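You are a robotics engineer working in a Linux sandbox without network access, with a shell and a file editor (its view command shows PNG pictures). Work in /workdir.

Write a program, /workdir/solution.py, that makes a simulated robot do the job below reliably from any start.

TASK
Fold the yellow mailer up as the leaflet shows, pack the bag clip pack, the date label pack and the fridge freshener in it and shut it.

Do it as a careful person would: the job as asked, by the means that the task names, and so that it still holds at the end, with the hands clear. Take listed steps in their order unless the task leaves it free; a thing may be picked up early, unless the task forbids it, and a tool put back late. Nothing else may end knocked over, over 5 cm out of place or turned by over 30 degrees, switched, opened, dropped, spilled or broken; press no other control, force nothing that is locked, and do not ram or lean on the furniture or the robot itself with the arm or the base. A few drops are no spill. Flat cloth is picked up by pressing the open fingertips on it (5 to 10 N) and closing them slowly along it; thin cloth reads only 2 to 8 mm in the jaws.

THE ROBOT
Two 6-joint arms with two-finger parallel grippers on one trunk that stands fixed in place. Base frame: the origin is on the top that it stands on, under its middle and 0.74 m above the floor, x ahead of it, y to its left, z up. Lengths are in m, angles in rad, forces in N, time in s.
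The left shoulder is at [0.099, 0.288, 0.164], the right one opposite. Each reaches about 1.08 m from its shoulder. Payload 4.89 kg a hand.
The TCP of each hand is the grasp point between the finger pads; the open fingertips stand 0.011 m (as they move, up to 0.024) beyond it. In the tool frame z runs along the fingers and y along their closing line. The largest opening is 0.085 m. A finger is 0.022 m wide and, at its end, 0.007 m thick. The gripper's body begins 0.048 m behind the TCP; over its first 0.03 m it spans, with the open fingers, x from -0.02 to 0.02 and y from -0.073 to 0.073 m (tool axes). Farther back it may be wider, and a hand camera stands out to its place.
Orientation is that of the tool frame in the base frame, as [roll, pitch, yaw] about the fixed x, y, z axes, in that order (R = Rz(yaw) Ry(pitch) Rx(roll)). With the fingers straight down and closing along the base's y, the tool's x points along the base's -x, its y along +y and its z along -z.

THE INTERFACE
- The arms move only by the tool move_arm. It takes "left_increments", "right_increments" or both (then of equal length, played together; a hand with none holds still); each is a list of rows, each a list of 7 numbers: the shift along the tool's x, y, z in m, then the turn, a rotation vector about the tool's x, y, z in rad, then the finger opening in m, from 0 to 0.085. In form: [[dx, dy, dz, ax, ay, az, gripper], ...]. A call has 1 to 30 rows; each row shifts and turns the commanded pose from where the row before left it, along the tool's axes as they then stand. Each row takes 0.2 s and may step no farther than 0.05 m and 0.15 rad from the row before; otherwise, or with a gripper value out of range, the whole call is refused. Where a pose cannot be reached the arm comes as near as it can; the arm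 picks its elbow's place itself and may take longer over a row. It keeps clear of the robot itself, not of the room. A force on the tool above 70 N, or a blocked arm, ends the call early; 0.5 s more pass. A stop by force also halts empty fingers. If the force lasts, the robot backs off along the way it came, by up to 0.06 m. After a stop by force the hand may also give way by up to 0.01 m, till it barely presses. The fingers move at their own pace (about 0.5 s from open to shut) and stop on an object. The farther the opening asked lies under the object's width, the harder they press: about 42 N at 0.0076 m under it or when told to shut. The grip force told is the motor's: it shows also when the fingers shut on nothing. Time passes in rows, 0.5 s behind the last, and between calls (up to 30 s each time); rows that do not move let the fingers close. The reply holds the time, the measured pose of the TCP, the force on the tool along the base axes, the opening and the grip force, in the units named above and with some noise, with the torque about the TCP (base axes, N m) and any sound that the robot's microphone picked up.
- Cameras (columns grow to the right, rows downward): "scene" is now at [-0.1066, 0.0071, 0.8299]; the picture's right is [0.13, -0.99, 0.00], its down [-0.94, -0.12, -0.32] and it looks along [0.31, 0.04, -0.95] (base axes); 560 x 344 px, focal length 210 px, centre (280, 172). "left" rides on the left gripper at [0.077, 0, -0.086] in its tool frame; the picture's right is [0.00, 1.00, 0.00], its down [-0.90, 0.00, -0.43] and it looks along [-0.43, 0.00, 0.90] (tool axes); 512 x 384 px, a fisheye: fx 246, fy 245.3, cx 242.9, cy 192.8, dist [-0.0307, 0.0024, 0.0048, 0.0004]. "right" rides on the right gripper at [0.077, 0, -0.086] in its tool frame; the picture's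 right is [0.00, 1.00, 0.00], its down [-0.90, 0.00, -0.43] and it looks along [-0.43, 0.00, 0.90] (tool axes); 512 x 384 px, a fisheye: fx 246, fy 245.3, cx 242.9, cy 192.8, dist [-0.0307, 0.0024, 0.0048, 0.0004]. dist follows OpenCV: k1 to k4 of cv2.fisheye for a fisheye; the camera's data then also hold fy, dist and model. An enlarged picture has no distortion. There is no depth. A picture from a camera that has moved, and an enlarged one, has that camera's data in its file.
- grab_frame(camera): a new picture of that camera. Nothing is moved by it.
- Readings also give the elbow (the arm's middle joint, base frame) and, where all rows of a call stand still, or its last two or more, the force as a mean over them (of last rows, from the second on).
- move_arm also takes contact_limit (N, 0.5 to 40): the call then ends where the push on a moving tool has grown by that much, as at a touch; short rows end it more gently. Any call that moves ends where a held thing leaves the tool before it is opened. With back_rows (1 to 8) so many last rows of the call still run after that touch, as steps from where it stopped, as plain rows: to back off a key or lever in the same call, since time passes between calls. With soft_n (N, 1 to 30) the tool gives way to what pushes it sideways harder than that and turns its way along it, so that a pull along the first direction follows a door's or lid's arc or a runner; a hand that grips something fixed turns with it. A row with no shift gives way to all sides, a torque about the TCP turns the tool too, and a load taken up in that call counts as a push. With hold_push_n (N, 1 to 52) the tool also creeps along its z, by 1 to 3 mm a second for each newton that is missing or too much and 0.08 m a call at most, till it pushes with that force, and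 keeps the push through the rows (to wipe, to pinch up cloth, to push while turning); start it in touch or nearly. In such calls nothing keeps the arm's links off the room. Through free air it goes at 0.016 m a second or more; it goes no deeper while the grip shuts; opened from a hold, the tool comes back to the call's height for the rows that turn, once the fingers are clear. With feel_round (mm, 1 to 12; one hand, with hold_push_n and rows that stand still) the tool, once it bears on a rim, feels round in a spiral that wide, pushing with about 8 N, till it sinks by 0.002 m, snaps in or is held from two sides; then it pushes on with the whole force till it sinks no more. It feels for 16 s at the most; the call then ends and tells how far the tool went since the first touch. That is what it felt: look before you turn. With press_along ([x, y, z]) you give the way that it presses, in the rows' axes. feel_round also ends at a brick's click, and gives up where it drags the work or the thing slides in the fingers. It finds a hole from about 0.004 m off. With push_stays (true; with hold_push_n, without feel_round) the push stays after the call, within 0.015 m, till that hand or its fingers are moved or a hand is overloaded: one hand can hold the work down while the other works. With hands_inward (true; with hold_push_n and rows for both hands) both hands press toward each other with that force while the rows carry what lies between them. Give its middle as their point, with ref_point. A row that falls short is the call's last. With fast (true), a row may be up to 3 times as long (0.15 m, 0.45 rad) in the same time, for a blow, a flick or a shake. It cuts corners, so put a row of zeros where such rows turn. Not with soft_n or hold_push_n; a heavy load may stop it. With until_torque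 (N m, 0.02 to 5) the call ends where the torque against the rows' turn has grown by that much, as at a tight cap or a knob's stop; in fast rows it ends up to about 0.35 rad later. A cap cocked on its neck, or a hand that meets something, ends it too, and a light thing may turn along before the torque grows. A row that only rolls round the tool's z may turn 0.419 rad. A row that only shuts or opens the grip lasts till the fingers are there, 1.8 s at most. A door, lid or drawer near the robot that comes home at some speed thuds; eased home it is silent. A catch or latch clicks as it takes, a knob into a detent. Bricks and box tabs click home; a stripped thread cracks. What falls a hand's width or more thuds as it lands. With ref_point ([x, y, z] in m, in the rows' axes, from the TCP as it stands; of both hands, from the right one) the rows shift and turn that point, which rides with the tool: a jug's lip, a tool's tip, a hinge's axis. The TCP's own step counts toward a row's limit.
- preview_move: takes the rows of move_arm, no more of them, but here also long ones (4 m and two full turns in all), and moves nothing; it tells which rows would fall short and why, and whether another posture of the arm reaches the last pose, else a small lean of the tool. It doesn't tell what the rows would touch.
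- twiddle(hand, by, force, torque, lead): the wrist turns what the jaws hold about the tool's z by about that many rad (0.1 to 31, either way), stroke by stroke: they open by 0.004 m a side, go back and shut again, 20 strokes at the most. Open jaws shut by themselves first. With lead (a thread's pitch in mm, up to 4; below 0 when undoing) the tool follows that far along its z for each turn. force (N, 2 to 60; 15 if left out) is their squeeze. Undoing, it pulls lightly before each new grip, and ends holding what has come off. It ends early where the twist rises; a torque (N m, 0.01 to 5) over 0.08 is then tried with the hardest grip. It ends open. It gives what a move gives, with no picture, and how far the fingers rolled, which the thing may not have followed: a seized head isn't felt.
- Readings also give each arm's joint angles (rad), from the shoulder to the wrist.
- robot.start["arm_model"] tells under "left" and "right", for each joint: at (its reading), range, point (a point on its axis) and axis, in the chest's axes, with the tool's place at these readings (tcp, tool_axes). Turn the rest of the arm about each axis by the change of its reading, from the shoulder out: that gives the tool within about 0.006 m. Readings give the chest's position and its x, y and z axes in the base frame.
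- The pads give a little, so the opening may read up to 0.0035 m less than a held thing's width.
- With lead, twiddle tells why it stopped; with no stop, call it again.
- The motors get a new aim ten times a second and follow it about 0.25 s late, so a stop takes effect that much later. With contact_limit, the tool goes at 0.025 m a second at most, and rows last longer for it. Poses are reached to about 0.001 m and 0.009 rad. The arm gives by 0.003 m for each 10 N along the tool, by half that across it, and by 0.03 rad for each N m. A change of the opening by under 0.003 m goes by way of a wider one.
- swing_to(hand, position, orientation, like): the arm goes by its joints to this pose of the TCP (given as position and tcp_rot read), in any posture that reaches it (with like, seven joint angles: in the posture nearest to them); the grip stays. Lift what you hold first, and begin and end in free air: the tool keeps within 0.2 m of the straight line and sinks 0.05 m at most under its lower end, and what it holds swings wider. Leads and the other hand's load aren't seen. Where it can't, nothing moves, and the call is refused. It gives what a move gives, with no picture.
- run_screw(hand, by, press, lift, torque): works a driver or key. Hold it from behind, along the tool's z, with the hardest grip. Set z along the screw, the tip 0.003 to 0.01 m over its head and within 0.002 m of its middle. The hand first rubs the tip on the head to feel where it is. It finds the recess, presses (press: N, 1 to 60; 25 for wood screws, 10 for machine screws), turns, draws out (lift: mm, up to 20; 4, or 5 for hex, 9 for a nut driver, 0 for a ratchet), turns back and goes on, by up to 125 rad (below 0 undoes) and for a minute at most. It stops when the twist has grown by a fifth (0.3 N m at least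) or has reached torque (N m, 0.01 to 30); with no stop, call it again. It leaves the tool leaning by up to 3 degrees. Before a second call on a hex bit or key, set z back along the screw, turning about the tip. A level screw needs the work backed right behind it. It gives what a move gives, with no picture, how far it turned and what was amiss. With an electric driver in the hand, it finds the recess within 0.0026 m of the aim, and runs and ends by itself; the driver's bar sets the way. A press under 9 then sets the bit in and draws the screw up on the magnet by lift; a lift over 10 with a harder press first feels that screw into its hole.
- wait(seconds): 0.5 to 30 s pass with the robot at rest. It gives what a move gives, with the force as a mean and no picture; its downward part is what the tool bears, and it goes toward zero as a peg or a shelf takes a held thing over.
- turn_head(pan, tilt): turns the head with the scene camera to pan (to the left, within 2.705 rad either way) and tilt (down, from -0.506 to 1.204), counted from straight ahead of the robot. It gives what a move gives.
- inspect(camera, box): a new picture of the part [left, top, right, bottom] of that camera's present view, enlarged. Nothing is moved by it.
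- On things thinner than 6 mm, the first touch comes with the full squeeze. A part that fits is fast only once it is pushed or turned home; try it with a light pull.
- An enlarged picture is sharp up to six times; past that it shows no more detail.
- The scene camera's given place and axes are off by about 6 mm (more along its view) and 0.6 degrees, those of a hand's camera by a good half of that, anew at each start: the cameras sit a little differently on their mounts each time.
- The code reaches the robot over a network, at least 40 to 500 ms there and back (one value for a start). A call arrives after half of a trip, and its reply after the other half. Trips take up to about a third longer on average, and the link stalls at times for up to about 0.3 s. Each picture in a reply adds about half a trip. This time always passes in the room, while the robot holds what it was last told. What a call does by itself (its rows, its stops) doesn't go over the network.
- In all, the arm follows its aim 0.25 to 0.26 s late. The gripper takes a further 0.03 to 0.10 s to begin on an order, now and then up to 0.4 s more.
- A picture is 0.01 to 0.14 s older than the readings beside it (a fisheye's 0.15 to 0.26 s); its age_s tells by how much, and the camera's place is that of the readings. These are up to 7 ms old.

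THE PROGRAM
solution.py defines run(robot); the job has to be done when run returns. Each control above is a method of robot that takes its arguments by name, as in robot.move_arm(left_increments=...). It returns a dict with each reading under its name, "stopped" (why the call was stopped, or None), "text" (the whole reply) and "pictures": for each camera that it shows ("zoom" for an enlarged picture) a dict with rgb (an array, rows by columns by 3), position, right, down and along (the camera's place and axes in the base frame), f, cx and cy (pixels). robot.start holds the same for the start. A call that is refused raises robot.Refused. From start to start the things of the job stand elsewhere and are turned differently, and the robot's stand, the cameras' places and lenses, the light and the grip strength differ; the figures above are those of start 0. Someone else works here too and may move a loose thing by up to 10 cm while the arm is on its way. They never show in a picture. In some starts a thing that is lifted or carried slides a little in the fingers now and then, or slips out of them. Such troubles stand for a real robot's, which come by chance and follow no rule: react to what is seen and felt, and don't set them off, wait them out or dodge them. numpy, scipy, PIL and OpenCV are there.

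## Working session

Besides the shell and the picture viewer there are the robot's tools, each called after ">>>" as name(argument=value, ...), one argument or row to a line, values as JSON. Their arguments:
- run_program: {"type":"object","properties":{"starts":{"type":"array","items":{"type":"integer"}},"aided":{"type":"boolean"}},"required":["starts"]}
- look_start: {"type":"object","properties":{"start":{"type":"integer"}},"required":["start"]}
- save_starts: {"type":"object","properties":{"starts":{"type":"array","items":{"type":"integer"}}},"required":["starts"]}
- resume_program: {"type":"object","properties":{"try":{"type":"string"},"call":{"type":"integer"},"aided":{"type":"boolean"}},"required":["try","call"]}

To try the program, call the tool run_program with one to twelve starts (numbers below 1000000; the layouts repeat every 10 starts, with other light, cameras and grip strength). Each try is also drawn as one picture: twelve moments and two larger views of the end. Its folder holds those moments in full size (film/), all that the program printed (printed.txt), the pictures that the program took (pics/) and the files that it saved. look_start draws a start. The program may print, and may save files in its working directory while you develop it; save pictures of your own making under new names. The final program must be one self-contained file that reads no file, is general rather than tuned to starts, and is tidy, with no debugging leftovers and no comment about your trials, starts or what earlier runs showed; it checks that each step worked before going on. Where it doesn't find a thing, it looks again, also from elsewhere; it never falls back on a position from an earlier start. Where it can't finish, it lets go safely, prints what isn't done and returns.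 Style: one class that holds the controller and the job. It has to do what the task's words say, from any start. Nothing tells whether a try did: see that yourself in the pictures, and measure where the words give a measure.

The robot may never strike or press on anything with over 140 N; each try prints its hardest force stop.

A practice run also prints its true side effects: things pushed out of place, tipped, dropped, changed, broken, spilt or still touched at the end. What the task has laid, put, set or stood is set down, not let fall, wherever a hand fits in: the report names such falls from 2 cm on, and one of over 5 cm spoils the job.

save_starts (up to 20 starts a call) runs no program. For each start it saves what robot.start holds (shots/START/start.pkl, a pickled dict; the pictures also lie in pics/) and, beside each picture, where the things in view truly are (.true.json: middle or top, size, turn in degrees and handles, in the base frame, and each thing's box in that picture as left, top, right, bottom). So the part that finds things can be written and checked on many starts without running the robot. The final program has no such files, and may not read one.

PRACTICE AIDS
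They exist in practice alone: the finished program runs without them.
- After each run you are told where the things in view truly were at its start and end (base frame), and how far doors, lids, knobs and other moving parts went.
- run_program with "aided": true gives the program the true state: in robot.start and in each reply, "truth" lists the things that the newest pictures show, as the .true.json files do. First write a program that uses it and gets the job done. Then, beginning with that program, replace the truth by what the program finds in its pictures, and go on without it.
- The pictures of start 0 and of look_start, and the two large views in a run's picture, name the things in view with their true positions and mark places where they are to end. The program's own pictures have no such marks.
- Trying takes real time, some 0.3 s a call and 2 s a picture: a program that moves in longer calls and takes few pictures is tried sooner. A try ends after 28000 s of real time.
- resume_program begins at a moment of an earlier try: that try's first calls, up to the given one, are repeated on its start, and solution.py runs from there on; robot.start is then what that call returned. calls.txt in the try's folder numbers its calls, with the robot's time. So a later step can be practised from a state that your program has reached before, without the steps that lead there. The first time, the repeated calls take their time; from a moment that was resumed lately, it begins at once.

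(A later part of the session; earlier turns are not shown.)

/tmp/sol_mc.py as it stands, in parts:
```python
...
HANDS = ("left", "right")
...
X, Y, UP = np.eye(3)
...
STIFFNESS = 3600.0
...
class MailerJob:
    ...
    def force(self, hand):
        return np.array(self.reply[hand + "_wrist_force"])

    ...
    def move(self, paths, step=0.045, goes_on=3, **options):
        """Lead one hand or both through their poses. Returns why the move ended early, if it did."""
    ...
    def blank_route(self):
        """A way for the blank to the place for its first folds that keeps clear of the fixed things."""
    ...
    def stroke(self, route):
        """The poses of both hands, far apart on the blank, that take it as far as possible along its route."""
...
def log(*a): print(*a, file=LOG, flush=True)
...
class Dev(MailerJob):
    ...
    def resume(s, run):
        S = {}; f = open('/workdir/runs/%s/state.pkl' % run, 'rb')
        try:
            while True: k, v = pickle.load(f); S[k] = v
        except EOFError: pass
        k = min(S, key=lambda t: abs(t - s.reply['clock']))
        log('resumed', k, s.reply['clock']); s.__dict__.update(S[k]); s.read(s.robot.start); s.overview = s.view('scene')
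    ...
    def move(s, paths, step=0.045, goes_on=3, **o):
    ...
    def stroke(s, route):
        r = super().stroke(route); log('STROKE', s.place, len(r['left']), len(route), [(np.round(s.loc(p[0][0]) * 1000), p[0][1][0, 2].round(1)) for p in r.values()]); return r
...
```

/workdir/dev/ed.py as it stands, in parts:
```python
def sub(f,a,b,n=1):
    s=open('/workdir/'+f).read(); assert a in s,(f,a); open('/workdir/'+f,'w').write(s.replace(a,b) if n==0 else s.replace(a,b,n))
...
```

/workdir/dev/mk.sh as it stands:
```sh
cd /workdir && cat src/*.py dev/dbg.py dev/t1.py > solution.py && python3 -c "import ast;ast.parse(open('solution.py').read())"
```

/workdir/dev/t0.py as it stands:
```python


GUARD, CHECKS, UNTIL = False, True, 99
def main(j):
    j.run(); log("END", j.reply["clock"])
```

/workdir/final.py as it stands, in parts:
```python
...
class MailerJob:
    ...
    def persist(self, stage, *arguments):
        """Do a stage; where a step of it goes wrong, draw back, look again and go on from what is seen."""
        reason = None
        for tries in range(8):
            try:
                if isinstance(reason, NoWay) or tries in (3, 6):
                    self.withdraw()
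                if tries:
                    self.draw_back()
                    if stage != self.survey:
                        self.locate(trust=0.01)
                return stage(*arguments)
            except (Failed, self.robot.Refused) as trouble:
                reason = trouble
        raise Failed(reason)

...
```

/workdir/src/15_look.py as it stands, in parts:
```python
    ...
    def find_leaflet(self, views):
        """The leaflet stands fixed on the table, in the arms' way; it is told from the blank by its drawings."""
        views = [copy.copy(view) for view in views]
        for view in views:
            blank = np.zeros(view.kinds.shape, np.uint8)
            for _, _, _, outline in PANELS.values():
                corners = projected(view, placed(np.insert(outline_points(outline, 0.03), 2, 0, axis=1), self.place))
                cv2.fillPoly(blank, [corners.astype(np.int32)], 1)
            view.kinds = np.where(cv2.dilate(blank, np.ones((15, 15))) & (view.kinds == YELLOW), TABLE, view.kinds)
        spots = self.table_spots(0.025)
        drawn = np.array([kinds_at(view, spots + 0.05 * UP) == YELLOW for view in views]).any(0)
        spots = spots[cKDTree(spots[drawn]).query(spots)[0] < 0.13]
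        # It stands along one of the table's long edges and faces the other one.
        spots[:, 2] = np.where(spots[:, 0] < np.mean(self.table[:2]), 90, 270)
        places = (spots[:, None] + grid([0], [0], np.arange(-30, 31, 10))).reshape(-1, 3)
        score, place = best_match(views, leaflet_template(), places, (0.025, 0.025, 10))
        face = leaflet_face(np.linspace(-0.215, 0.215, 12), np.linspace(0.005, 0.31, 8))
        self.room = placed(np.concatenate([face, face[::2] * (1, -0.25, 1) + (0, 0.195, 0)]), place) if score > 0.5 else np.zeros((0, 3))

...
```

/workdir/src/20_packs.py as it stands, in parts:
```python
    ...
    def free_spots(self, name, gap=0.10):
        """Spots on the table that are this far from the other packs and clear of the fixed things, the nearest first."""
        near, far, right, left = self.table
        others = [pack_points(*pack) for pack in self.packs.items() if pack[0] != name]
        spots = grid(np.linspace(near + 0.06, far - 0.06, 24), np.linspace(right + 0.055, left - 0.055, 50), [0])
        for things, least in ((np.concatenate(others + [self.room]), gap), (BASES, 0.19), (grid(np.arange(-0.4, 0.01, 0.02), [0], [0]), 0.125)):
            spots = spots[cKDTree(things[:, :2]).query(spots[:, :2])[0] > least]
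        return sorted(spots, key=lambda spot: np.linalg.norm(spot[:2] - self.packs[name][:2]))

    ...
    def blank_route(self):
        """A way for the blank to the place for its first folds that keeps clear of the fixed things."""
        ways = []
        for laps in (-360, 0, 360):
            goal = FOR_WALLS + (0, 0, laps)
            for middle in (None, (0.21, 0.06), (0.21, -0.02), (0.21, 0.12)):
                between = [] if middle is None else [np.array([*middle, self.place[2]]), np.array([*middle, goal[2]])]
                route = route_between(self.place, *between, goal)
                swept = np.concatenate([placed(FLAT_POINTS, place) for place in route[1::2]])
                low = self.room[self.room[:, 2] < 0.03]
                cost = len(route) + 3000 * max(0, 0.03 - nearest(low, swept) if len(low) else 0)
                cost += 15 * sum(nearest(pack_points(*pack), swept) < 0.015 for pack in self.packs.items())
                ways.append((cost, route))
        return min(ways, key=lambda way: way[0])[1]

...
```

View /workdir/runs/089_start86/film.png

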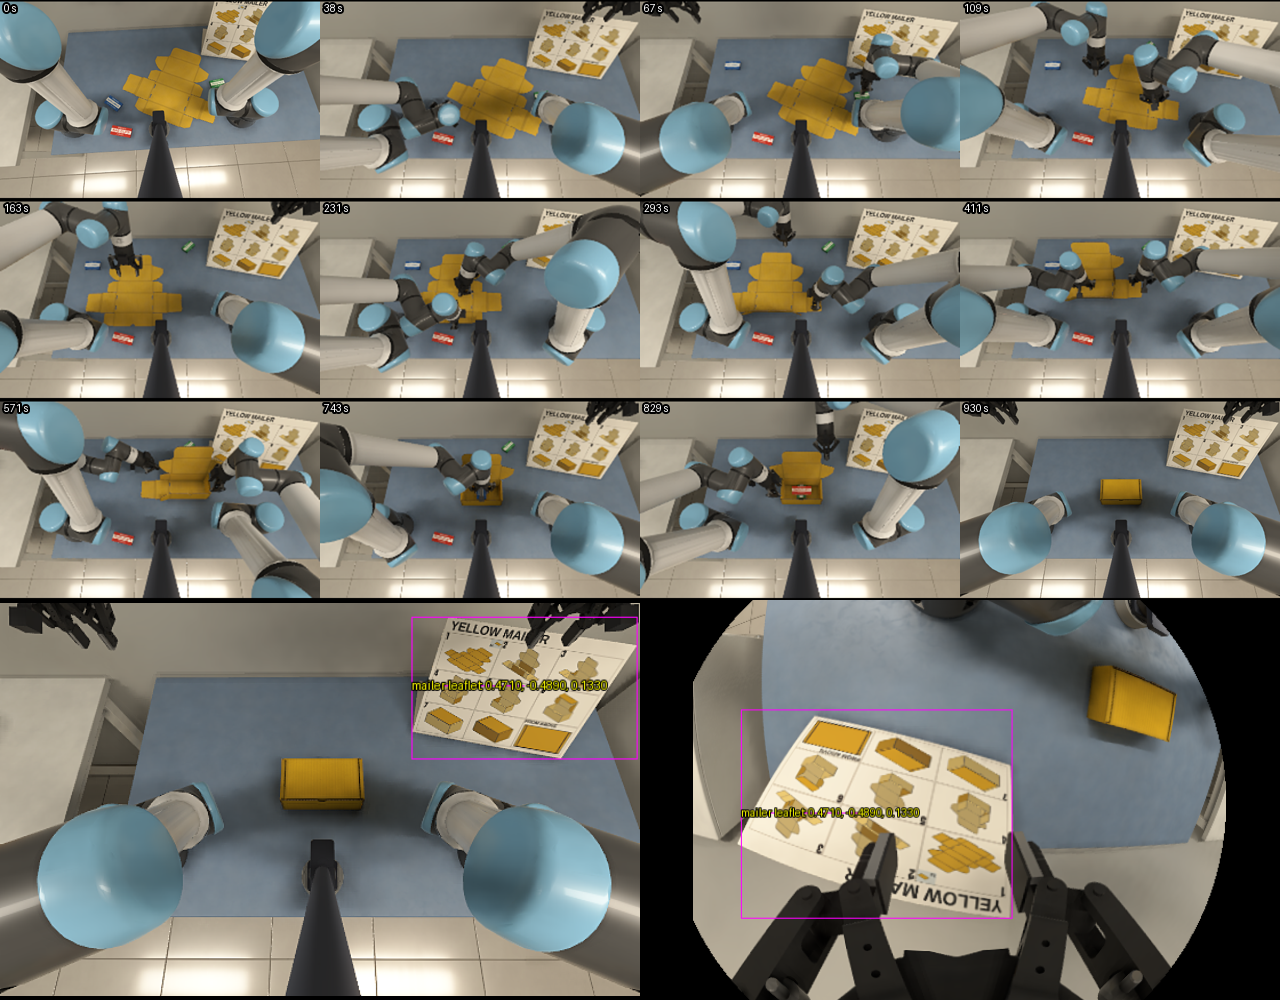

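```bash
cd /workdir && cat > dev/t1.py <<'E'


GUARD, CHECKS, UNTIL = False, True, 1
def main(j):
    j.resume('089_start87'); self=j
    paths = j.stroke(j.blank_route()[:12])
    def level(pose, height): return pose[0] + height * UP, pose[1], 0.0
    depth = {hand: -0.003 - np.clip((16 - self.force(hand)[2]) / STIFFNESS, -0.002, 0.004) for hand in HANDS}
    log(depth, j.reply['text'])
    self.move({hand: [level(pose, depth[hand]) for pose in paths[hand][:1] + paths[hand] + paths[hand][-1:]] for hand in HANDS})
    log(j.reply['text'])
E
sh dev/mk.sh
```

```text
(no output)
```

>>> resume_program(
  try="089_start87",
  call=50,
)

```text
start 87: the program ran to its end; ended at 102 s after 2 calls; force stops 0; side effects: kit box is still touched; kit box flap is still touched; picture: runs/090_start87/film.png
truly, at the start (base frame, m): yellow mailer middle [0.038, -0.175, 0.002], turned -93.0 degrees; bag clip pack middle [0.198, 0.066, 0.009], turned -108.0 degrees; yellow mailer inside top [0.042, -0.175, 0.003], turned -93.0 degrees; date label pack middle [0.177, 0.257, 0.008], turned 135.0 degrees; fridge freshener middle [-0.013, -0.657, 0.009], turned -106.0 degrees; mailer leaflet middle [0.343, -0.623, 0.133], turned -104.0 degrees; yellow mailer left lid wing middle [0.228, -0.067, 0.002], turned to 0.0 degrees (shut 90.0, open 0.0); yellow mailer tuck flap middle [0.309, -0.191, 0.002], turned to -0.0 degrees (shut 90.0, open 0.0); yellow mailer lid middle [0.222, -0.186, 0.002], turned to -0.0 degrees (shut 90.0, open 0.0); yellow mailer left back ear middle [0.137, -0.055, 0.002], turned to 0.0 degrees (shut 90.0, open 0.0); yellow mailer back wall middle [0.131, -0.18, 0.002], turned to -0.0 degrees (shut 90.0, open 0.0)
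truly, at the end (base frame, m): yellow mailer middle [0.092, -0.074, 0.002], turned -92.0 degrees; bag clip pack middle [0.417, 0.4, 0.009], turned 180.0 degrees; yellow mailer inside top [0.096, -0.074, 0.003], turned -92.0 degrees; date label pack middle [-0.08, 0.171, 0.008], turned 44.0 degrees; yellow mailer tuck flap middle [0.364, -0.086, 0.001], turned to -0.0 degrees (shut 90.0, open 0.0); yellow mailer back wall middle [0.185, -0.078, 0.002], turned to 0.0 degrees (shut 90.0, open 0.0); yellow mailer left lid wing middle [0.281, 0.037, 0.002], turned to 0.3 degrees (shut 90.0, open 0.0); yellow mailer front wall middle [0.0, -0.07, 0.002], turned to 0.2 degrees (shut 90.0, open 0.0); yellow mailer right outer wall middle [0.086, -0.214, 0.002], turned to 0.1 degrees (shut 90.0, open 0.0); yellow mailer right back ear middle [0.179, -0.203, 0.002], turned to 0.2 degrees (shut 90.0, open 0.0); yellow mailer lid middle [0.277, -0.082, 0.002], turned to -0.0 degrees (shut 90.0, open 0.0); yellow mailer right front ear middle [-0.005, -0.195, 0.002], turned to 0.3 degrees (shut 90.0, open 0.0); yellow mailer right wall top middle [0.085, -0.254, 0.002], turned to -0.0 degrees (shut 90.0, open 0.0); yellow mailer left outer wall middle [0.098, 0.066, 0.002], turned to 0.0 degrees (shut 90.0, open 0.0); yellow mailer left back ear middle [0.189, 0.047, 0.002], turned to 0.5 degrees (shut 90.0, open 0.0); yellow mailer left front ear middle [0.006, 0.055, 0.002], turned to 0.0 degrees (shut 90.0, open 0.0)
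truly, parts that move: yellow mailer left lid wing turns from 90 (shut) to 0 (open) degrees: 0 at the start, 0 to 0.3 on the way, 0.3 at the end; yellow mailer tuck flap turns from 90 (shut) to 0 (open) degrees: -0 at the start, -0 to -0 on the way, -0 at the end; yellow mailer lid turns from 90 (shut) to 0 (open) degrees: -0 at the start, -0 to -0 on the way, -0 at the end; yellow mailer left back ear turns from 90 (shut) to 0 (open) degrees: 0 at the start, 0 to 0.5 on the way, 0.5 at the end; yellow mailer back wall turns from 90 (shut) to 0 (open) degrees: -0 at the start, -0 to -0 on the way, 0 at the end; yellow mailer right lid wing turns from 90 (shut) to 0 (open) degrees: 0 at the start, 0 to 0 on the way, 0 at the end; yellow mailer left inner wall turns from 90 (shut) to 0 (open) degrees: 0 at the start, 0 to 0 on the way, 0 at the end; yellow mailer left wall top turns from 90 (shut) to 0 (open) degrees: 0 at the start, 0 to 0 on the way, 0 at the end
```

```bash
cd /workdir && cut -c1-300 runs/090*/log.txt | grep -v "elbow\|chest\|head\|joint"
```

```text
resumed 96.9 96.9
STROKE [  0.0339  -0.1731 -93.5328] 12 12 [(array([-50., 272.,   5.]), np.float64(-0.2)), (array([60.,  0.,  5.]), np.float64(-0.2))]
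{'left': np.float64(-0.004861111111111111), 'right': np.float64(-0.0031111111111111114)} clock: 96.9
left_position: [0.314, -0.1328, 0.0277]
left_tcp_rot: [-2.843, -0.243, 3.103]
left_wrist_force: [-3.0, 2.4, 9.3]
left_moment: [0.0, 0.02, 0.02]
left_gripper_width: 0.0001
left_grip_force: 22.7
right_position: [0.0368, -0.2262, 0.0276]
right_tcp_rot: [-2.838, -0.242, 3.098]
right_wrist_force: [-2.3, -3.8, 15.6]
right_moment: [-0.12, -0.04, -0.01]
right_gripper_width: 0.0
right_grip_force: 19.4
101.5 main l [-186  328    5] e [1.6 2.  5.1] F [ 6 -2 14] w0.1  
101.5 main r [-70  57   5] e [1.9 0.1 3.4] F [ 8 -4 22] w0.0  
clock: 101.5
left_position: [0.3785, -0.0001, 0.0275]
left_tcp_rot: [-2.831, -0.239, 3.1]
left_wrist_force: [-2.4, -5.4, 14.2]
left_moment: [-0.19, -0.02, -0.04]
left_gripper_width: 0.0001
left_grip_force: 22.3
right_position: [0.1008, -0.1001, 0.0276]
right_tcp_rot: [-2.833, -0.243, 3.096]
right_wrist_force: [-4.1, -7.8, 21.9]
right_moment: [-0.28, -0.04, -0.1]
right_gripper_width: 0.0
right_grip_force: 19.5
```

```bash
cd /workdir && cp dev/t0.py dev/t1.py && cat src/07_sight.py; cat dev/fin.sh
```

```text
def projected(view, points):
    """Column and row of points in a picture."""
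    local = (points - view.position) @ view.axes
    radius = np.hypot(local[..., 0], local[..., 1]) + 1e-9
    bent = np.interp(np.arctan2(radius, local[..., 2]), *view.lens)
    return view.centre + view.focal * local[..., :2] * (bent / radius)[..., None]


def pixels_at(view, points):
    pixels = np.clip(projected(view, points), 0, np.array(view.kinds.shape[::-1]) - 1).astype(int)
    return pixels[..., 1], pixels[..., 0]


def kinds_at(view, points):
    """What a picture shows at these points."""
    return view.kinds[pixels_at(view, points)]


def make_view(picture, robot_parts):
    """A picture with its lens, how yellow each pixel is, and what kind of thing each pixel shows."""
    angles = np.linspace(0, 1.5, 1500)
    radii = angles * np.polyval([*picture["dist"][::-1], 1], angles ** 2) if "dist" in picture else np.tan(angles)
    view = SimpleNamespace(position=np.array(picture["position"], float), lens=(angles, radii),
                           axes=np.column_stack([picture[way] for way in ("right", "down", "along")]),
                           focal=np.array([picture["f"], picture.get("fy", picture["f"])]),
                           centre=np.array([picture["cx"], picture["cy"]]))
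    rgb = cv2.GaussianBlur(picture["rgb"].astype(np.float32), (0, 0), 0.7)
    height, width = rgb.shape[:2]
    flat = (np.stack(np.meshgrid(np.arange(2, width, 4), np.arange(2, height, 4)), -1) - view.centre) / view.focal
    radius = np.linalg.norm(flat, axis=-1, keepdims=True) + 1e-9
    angle = np.interp(radius, radii, angles)
    rays = (np.concatenate([flat / radius * np.sin(angle), np.cos(angle)], -1) @ view.axes.T).reshape(-1, 3)
    ends = view.position + rays * np.clip(view.position[2] / np.maximum(-rays[:, 2:], 1e-3), 0.01, 1.5)
    hidden = capsule_gaps((np.broadcast_to(view.position, ends.shape), ends, np.zeros(len(ends))), robot_parts).min(1) < 0.002
    hidden |= angle.ravel() > (1.05 if "dist" in picture else 1.5)
    near = ~hidden & (ends[:, 2] < 1e-6) & (np.abs(ends[:, :2] - (0.13, 0)) < (0.21, 0.5)).all(1)

    red, green, blue = np.moveaxis(rgb, -1, 0)
    light = red + green + blue + 20
    blueness = (blue - red) / light
    samples = np.column_stack([part[2::4, 2::4].ravel() for part in (blueness, light)])
    samples = samples[near & (samples[:, 0] > 0)]
    table_blueness, table_light = np.median(samples, 0) if len(samples) > 30 else (0.14, 350)
    view.logs = np.log(rgb + 25)
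    view.yellow = (red + green) / 2 - blue
    view.dark = light < 0.42 * table_light
    view.kinds = np.select(
        [cv2.resize(hidden.reshape(flat.shape[:2]).astype(np.uint8), (width, height), interpolation=cv2.INTER_NEAREST) > 0,
         (blueness < -0.17) & (green - blue > 0.4 * (red - blue)) & (red > green),
         (red - green > 0.09 * light) & (green - blue < 0.3 * (red - blue)),
         green - np.maximum(red, blue) > 0.03 * light,
         (blueness > table_blueness + 0.11) & (green - red < 0.62 * (blue - red)),
         (blueness > min(0.42 * table_blueness, table_blueness - 0.075)) & (light < min(1.7 * table_light, 0.35 * table_light + 510)),
         light > min(1.2 * table_light, 700)],
        [HIDDEN, YELLOW, RED, GREEN, BLUE, TABLE, WHITE], GREY)
    view.kinds[[0, -1]] = view.kinds[:, [0, -1]] = HIDDEN
    return view


def template(*parts):
    """Points of a thing, each with what it counts to see each kind of thing there. parts: (points, {kind: gain})."""
    return (np.concatenate([points for points, _ in parts]),
            np.concatenate([np.tile([gains.get(kind, 0) for kind in range(8)], (len(points), 1)) / len(points) for points, gains in parts]))


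def grid(*axes_values):
    return np.reshape(np.meshgrid(*axes_values, indexing="ij"), (len(axes_values), -1)).T


def at_places(points, places):
    spot = places[:, :1] + 1j * places[:, 1:2] + np.exp(1j * np.radians(places[:, 2:])) * (points[:, 0] + 1j * points[:, 1])
    return np.stack([spot.real, spot.imag, np.broadcast_to(points[:, 2], spot.shape)], -1)


def match(views, thing, places):
    """How well the pictures show a thing at each of these places."""
    (points, gains), scores = thing, []
    for some in np.array_split(places, len(places) * len(points) // 100000 + 1):
        moved = at_places(points, some)
        scores.append(sum(gains[np.arange(len(points)), kinds_at(view, moved)].sum(1) for view in views))
    return np.concatenate(scores)


def match_closely(view, name, places):
    """How well a picture from near by shows a pack at each of these places, mostly by contrasts, which hold in any light."""
    length, width, height = PACKS[name]

    def colour(along, across):
        points = grid(np.outer(along, (length, -length)).ravel(), np.outer(across, (width, -width)).ravel(), [height])
        return view.logs[pixels_at(view, at_places(points, places))].mean(1)

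    stripes, band, beside = (colour([0.07, 0.2, 0.33, 0.46], across) for across in ([0.24, 0.45], [0.15], [0.56, 0.62]))
    ends, beyond = (colour(along, [0.04, 0.13]) for along in ([0.43, 0.48], [0.52, 0.57]))
    return ((band - stripes + 0.7 * (ends - beyond)).mean(1) + (stripes - (band + beside) / 2) @ PACK_TINTS[name]
            + 0.4 * match([view], pack_template(name), places))


def best_match(views, thing, places, step, rate=match):
    """The score and the place at which a thing fits best, refined from the best of places that are step apart."""
    found = []
    for place in places[np.argsort(-rate(views, thing, places))[:4]]:
        for share in (0.5, 0.25, 0.12, 0.06):
            around = place + grid(*[np.arange(-2, 3)] * 3) * step * share
            scores = rate(views, thing, around)
            place = around[scores >= scores.max() - 1e-9].mean(0)
        found.append((scores.max(), place))
    return max(found, key=lambda each: each[0], default=(0.0, None))


def pack_template(name):
    """The top of a pack: a white stripe with print on it between two coloured ones."""
    length, width, height = PACKS[name]
    along, own = np.linspace(-0.47, 0.47, 13) * length, PACK_COLOURS[name]
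    others = {YELLOW: -1, RED: -1, GREEN: -1, BLUE: -1, TABLE: -0.2 if own == BLUE else -1}
    rim = outline_points(np.array([(1, 1), (-1, 1), (-1, -1), (1, -1)]) * (length / 2 + 0.005, width / 2 + 0.005), 0.008)
    return template((grid(along, np.array([-0.43, -0.25, 0.25, 0.43]) * width, [height]), {**others, own: 0.9}),
                    (grid(along, np.array([-0.13, 0, 0.13]) * width, [height]), {**others, own: -0.1, WHITE: 0.8, GREY: 0.3}),
                    (np.column_stack([rim, np.full(len(rim), height)]), {TABLE: 0.2, YELLOW: 0.2, WHITE: -0.6}),
                    (grid(np.array([-0.6, -0.54, 0.54, 0.6]) * length, np.array([-0.13, 0.13]) * width, [height]), {WHITE: -0.6}))


def blank_template():
    inside = cKDTree(FLAT_POINTS)
    around = grid(np.arange(-0.28, 0.29, 0.02), np.arange(-0.16, 0.34, 0.02), [0])
    around = around[np.abs(inside.query(around)[0] - 0.027) < 0.008]
    return template((FLAT_POINTS[::6], {YELLOW: 1, TABLE: -1, WHITE: -1, GREY: -0.3}), (around, {YELLOW: -1}))


def leaflet_face(across, up):
    """Points on the leaflet, which leans back on its prop."""
    lean = np.radians(LEAFLET_LEAN)
    return grid(across, up) @ [(1, 0, 0), (0, np.sin(lean), np.cos(lean))]


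def leaflet_template():
    columns, rows = np.array([-0.135, 0, 0.135]), np.array([0.05, 0.14, 0.23])
    drawings = leaflet_face(np.r_[columns - 0.012, columns + 0.012], np.r_[rows - 0.008, rows + 0.008])
    paper = np.concatenate([leaflet_face([-0.203, -0.068, 0.068, 0.203], rows + 0.04), leaflet_face(np.linspace(-0.2, 0.2, 7), [0.006, 0.29])])
    return template((drawings, {YELLOW: 1.6, WHITE: -0.1, GREY: 0.1, TABLE: -1}), (paper, {WHITE: 0.4, GREY: 0.2, YELLOW: -1, TABLE: -1}),
                    (grid(np.linspace(-0.2, 0.2, 7), [-0.012], [0]), {TABLE: 0.3, WHITE: -0.3}))


def blank_rim():
    """Points along the edges of all panels: panel, point, way along the edge, way out, and whether the card is cut there."""
    rows = []
    for number, (_, _, _, outline) in enumerate(PANELS.values()):
        corners = np.column_stack([outline, np.zeros(len(outline))])
        for a, b in zip(corners, np.roll(corners, -1, 0)):
            along, count = unit(b - a), int(np.linalg.norm(b - a) / 0.008)
            out = cross(along, UP) * np.sign(cross(along, UP) @ (a - corners.mean(0)))
            rows += [(number, a + (b - a) * (i + 0.5) / count, along, out) for i in range(count)]
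    panel, point, along, out = map(np.array, zip(*rows))
    return panel, point, along, out, ~on_panels(np.repeat((point + 0.0015 * out)[:, None], len(PANELS), 1)).any(1)


def on_panels(points):
    """For points of the flat blank, one for each panel in every row, whether each lies on its panel."""
    pixels = np.clip((points[..., :2] + 0.32) * 2000, 0, 1279).astype(int)
    return PANEL_MAP[pixels[..., 1], pixels[..., 0]] == np.arange(len(PANELS))


def panel_map():
    picture = np.full((1280, 1280), 255, np.uint8)
    for number, (_, _, _, outline) in enumerate(PANELS.values()):
        cv2.fillConvexPoly(picture, ((np.array(outline) + 0.32) * 2000).astype(np.int32), number)
    return picture


def panels_met(origin, points, rotations, shifts):
    """For the ray to each point: at how many times the point's distance it meets each panel, if it does."""
    start = np.einsum("pij,pi->pj", rotations, origin - shifts)
    ways = ((points - origin) @ rotations).transpose(1, 0, 2)
    times = -start[:, 2] / (ways[..., 2] + 1e-12)
    return np.where(on_panels(start + times[..., None] * ways) & (times > 0), times, np.inf)


def edges_in(view, place, creases, reach, panels):
    """Look for the card's edges within reach of where they should be.

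    For each piece of edge that should show: its panel, its point, the way across it, how far along that way it is
    seen, how clearly, and the size of a pixel there.
    """
    rotations, shifts = map(np.array, zip(*panel_frames(place, creases).values()))
    panel, point, along, out, cut = (part[panels[RIM[0]]] for part in RIM)
    point, along, out = (np.einsum("nij,nj->ni", rotations[panel], part) for part in (point, along, out))
    normal, ray = rotations[panel, :, 2], point + shifts[panel] - view.position
    distance = np.linalg.norm(ray, axis=1, keepdims=True)
    across = np.cross(along, ray / distance)
    length = np.linalg.norm(across, axis=1, keepdims=True) + 1e-9
    across *= np.sign((across * out).sum(1, keepdims=True)) / length
    pixel, face = distance / view.focal[0], -np.sign((normal * ray).sum(1, keepdims=True)) * normal
    point = view.position + ray + CARD / 2 * np.where(cut[:, None], face, across)
    cut_shows = cut & (-CARD * (face * across).sum(1) > 0.8 * pixel[:, 0])
    inner, outer = (panels_met(view.position, point + side * (1.5 * pixel + 0.001) * across, rotations, shifts) for side in (-1, 1))
    inner[np.arange(len(panel)), panel] = outer[np.arange(len(panel)), panel] = np.inf
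    shows = (np.minimum(inner, outer).min(1) > 1) & (cut_shows | np.isinf(outer.min(1))) & (length[:, 0] > 0.35)
    shows &= ((across * out).sum(1) * 0.04 > 3 * pixel[:, 0]) & (distance[:, 0] > 0.06)
    shows &= (kinds_at(view, point[:, None] + np.array([-4, 4])[:, None] * (pixel * across)[:, None]) != HIDDEN).all(1)
    panel, point, across, pixel = (part[shows] for part in (panel, point, across, pixel))
    if not len(panel):
        return panel, point, across, *np.zeros((3, 0))

    span = reach + 1.5 * pixel
    offsets = span * np.linspace(-1, 1, 25)

    def sample(picture, shift):
        spots = projected(view, point[:, None] + (offsets + shift)[..., None] * across[:, None]).astype(np.float32) - 0.5
        return cv2.remap(picture, spots, None, cv2.INTER_LINEAR)

    half = np.maximum(1.2 * pixel, span / 20)
    inside = sample(view.yellow, -half)
    drop = (inside - sample(view.yellow, half)) / (inside.max(1, keepdims=True).clip(30) + 20) * (inside > 25)
    drop *= sample(view.dark.astype(np.float32), CARD + 3 * pixel) < 0.5
    best = np.argmax((drop * (1 - 0.5 * (offsets / span) ** 2))[:, 1:-1], 1) + 1
    before, peak, after = (drop[np.arange(len(best)), best + i] for i in (-1, 0, 1))
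    between = np.clip((after - before) / (2 * np.maximum(2 * peak - before - after, 1e-6)), -1, 1)
    return panel, point, across, span[:, 0] * ((best + between) / 12 - 1), np.clip((peak - 0.15) / 0.25, 0, 1), pixel[:, 0]


def edges_found(views, place, creases, reach, panels):
    """For each piece of edge that should show, how well it does: from 0 to 1."""
    seen = [edges_in(view, place, creases, reach, panels)[3:] for view in views]
    return np.concatenate([clear / (1 + (off / (0.6 * reach + pixel)) ** 4) for off, clear, pixel in seen])


def table_through(views, place, creases, panels):
    """At how many points well inside these panels the pictures show the table instead."""
    points = np.concatenate([(0.8 * own + 0.2 * own.mean(0)) @ rotation.T + shift for own, (rotation, shift), used
                             in zip(PANEL_POINTS.values(), panel_frames(place, creases).values(), panels) if used])
    return sum((kinds_at(view, points) == TABLE).sum() for view in views)


def edge_equations(view, place, creases, reach, panels):
    """Weighted equations for the changes that would bring the edges to where they are seen.

    Columns: the mailer's place (3), the creases, the camera's shift and turn (6), and the right-hand side.
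    """
    panel, point, across, off, clear, pixel = edges_in(view, place, creases, reach, panels)
    frames, columns = panel_frames(place, creases), [across[:, 0], across[:, 1]]
    pivots = [(frames["floor"][1], UP, True)]
    for name, (_, at, way, _) in list(PANELS.items())[1:]:
        rotation, shift = frames[name]
        pivots.append((rotation @ (*at, 0) + shift, rotation @ (way[1], -way[0], 0), CARRIES[name][panel]))
    columns += [np.radians(np.cross(point - pivot, across) @ axis) * carried for pivot, axis, carried in pivots]
    camera = -np.column_stack([across, np.radians(np.cross(point - view.position, across)).reshape(-1, 3)])
    noise = np.hypot(0.0006, 0.5 * pixel)
    weight = clear / noise / (1 + (off / (0.3 * reach + noise)) ** 2)
    return np.column_stack([*columns, camera, off]) * weight[:, None]


def carries(name, other):
    return other is not None and (name == other or carries(name, PANELS[other][0]))


WORK_AREA = np.concatenate([grid(np.arange(0.15, 0.43, 0.02), np.arange(-0.29, 0.3, 0.02), [0]),
                            grid(np.arange(0.15, 0.35, 0.02), np.arange(0.3, 0.41, 0.02), [0])])
PANEL_MAP = panel_map()
RIM = blank_rim()
CARRIES = {name: np.array([carries(name, other) for other in PANELS]) for name in PANELS}
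cd /workdir && (cat src/*.py | grep -v '^ *self\.check(' | grep -v '^ *self\.note('; printf '\n\ndef run(robot):\n    MailerJob(robot).run()\n') > final.py && python3 -c "import ast;ast.parse(open('final.py').read())"
```

```bash
cd /workdir && cat > dev/e1.py <<'E'
from ed import *
sub('src/15_look.py',"The leaflet stands fixed on the table, in the arms' way;","The leaflet stands on the table, in the arms' way;")
sub('src/20_packs.py',"clear of the fixed things, the nearest first","clear of the leaflet and the robot, the nearest first")
sub('src/20_packs.py',"that keeps clear of the fixed things.","that keeps clear of the leaflet.")
sub('src/60_job.py',"except (Failed, self.robot.Refused) as trouble:\n                reason","except (Failed, self.robot.Refused, ValueError) as trouble:\n                reason")
E
(cd dev && python3 e1.py); sh dev/fin.sh && cp final.py solution.py && tail -52 solution.py; wc solution.py; grep -n "open(\|pickle\|import \|print(\|truth\|self.check\|self.note" solution.py; awk 'length>150' solution.py | wc -l; python3 -m pyflakes solution.py 2>&1 | head
```

```text
        self.expect(tucked() and lid_rise(self.creases) < 11, "the lid does not stay shut")

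    # ---- The job ----

    def lay_out(self):
        self.slide_blank()
        self.calibrate()

    def withdraw(self):
        """Let go of everything and take both hands clear, one after the other if they are in each other's way."""
        self.draw_back()
        for hand in ("right", "left", "right"):
            with suppress(NoWay):
                self.make_way(OTHER[hand])

    def persist(self, stage, *arguments):
        """Do a stage; where a step of it goes wrong, draw back, look again and go on from what is seen."""
        reason = None
        for tries in range(8):
            try:
                if isinstance(reason, NoWay) or tries in (3, 6):
                    self.withdraw()
                if tries:
                    self.draw_back()
                    if stage != self.survey:
                        self.locate(trust=0.01)
                return stage(*arguments)
            except (Failed, self.robot.Refused, ValueError) as trouble:
                reason = trouble
        raise Failed(reason)

    def run(self):
        stages = [("finding the things", self.survey), ("laying the blank out", self.lay_out),
                  ("the front wall", self.front_wall), ("the back wall", self.back_wall),
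                  ("the first side wall", self.side_wall, 1), ("bending the lid back", self.bend_lid_back),
                  ("the second side wall", self.side_wall, -1),
                  *[(f"packing the {name}", self.pack_in, name) for name in PACKS], ("shutting the lid", self.shut)]
        try:
            while stages:
                self.persist(*stages[0][1:])
                stages.pop(0)
            print("The mailer is folded, packed and shut.")
        except Failed as trouble:
            print(f"Not done: {', '.join(stage[0] for stage in stages)} ({trouble}).")
        for _ in range(3):
            with suppress(Failed, self.robot.Refused):
                return self.withdraw()
        print("Not done: taking the hands clear.")


def run(robot):
    MailerJob(robot).run()
  2160  14241 116534 solution.py
7:import copy
8:import re
9:from contextlib import suppress
10:from types import SimpleNamespace
12:import cv2
13:import numpy as np
14:from scipy.spatial import cKDTree
15:from scipy.spatial.transform import Rotation
2150:            print("The mailer is folded, packed and shut.")
2152:            print(f"Not done: {', '.join(stage[0] for stage in stages)} ({trouble}).")
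2156:        print("Not done: taking the hands clear.")
1
python3.13: No module named pyflakes
```

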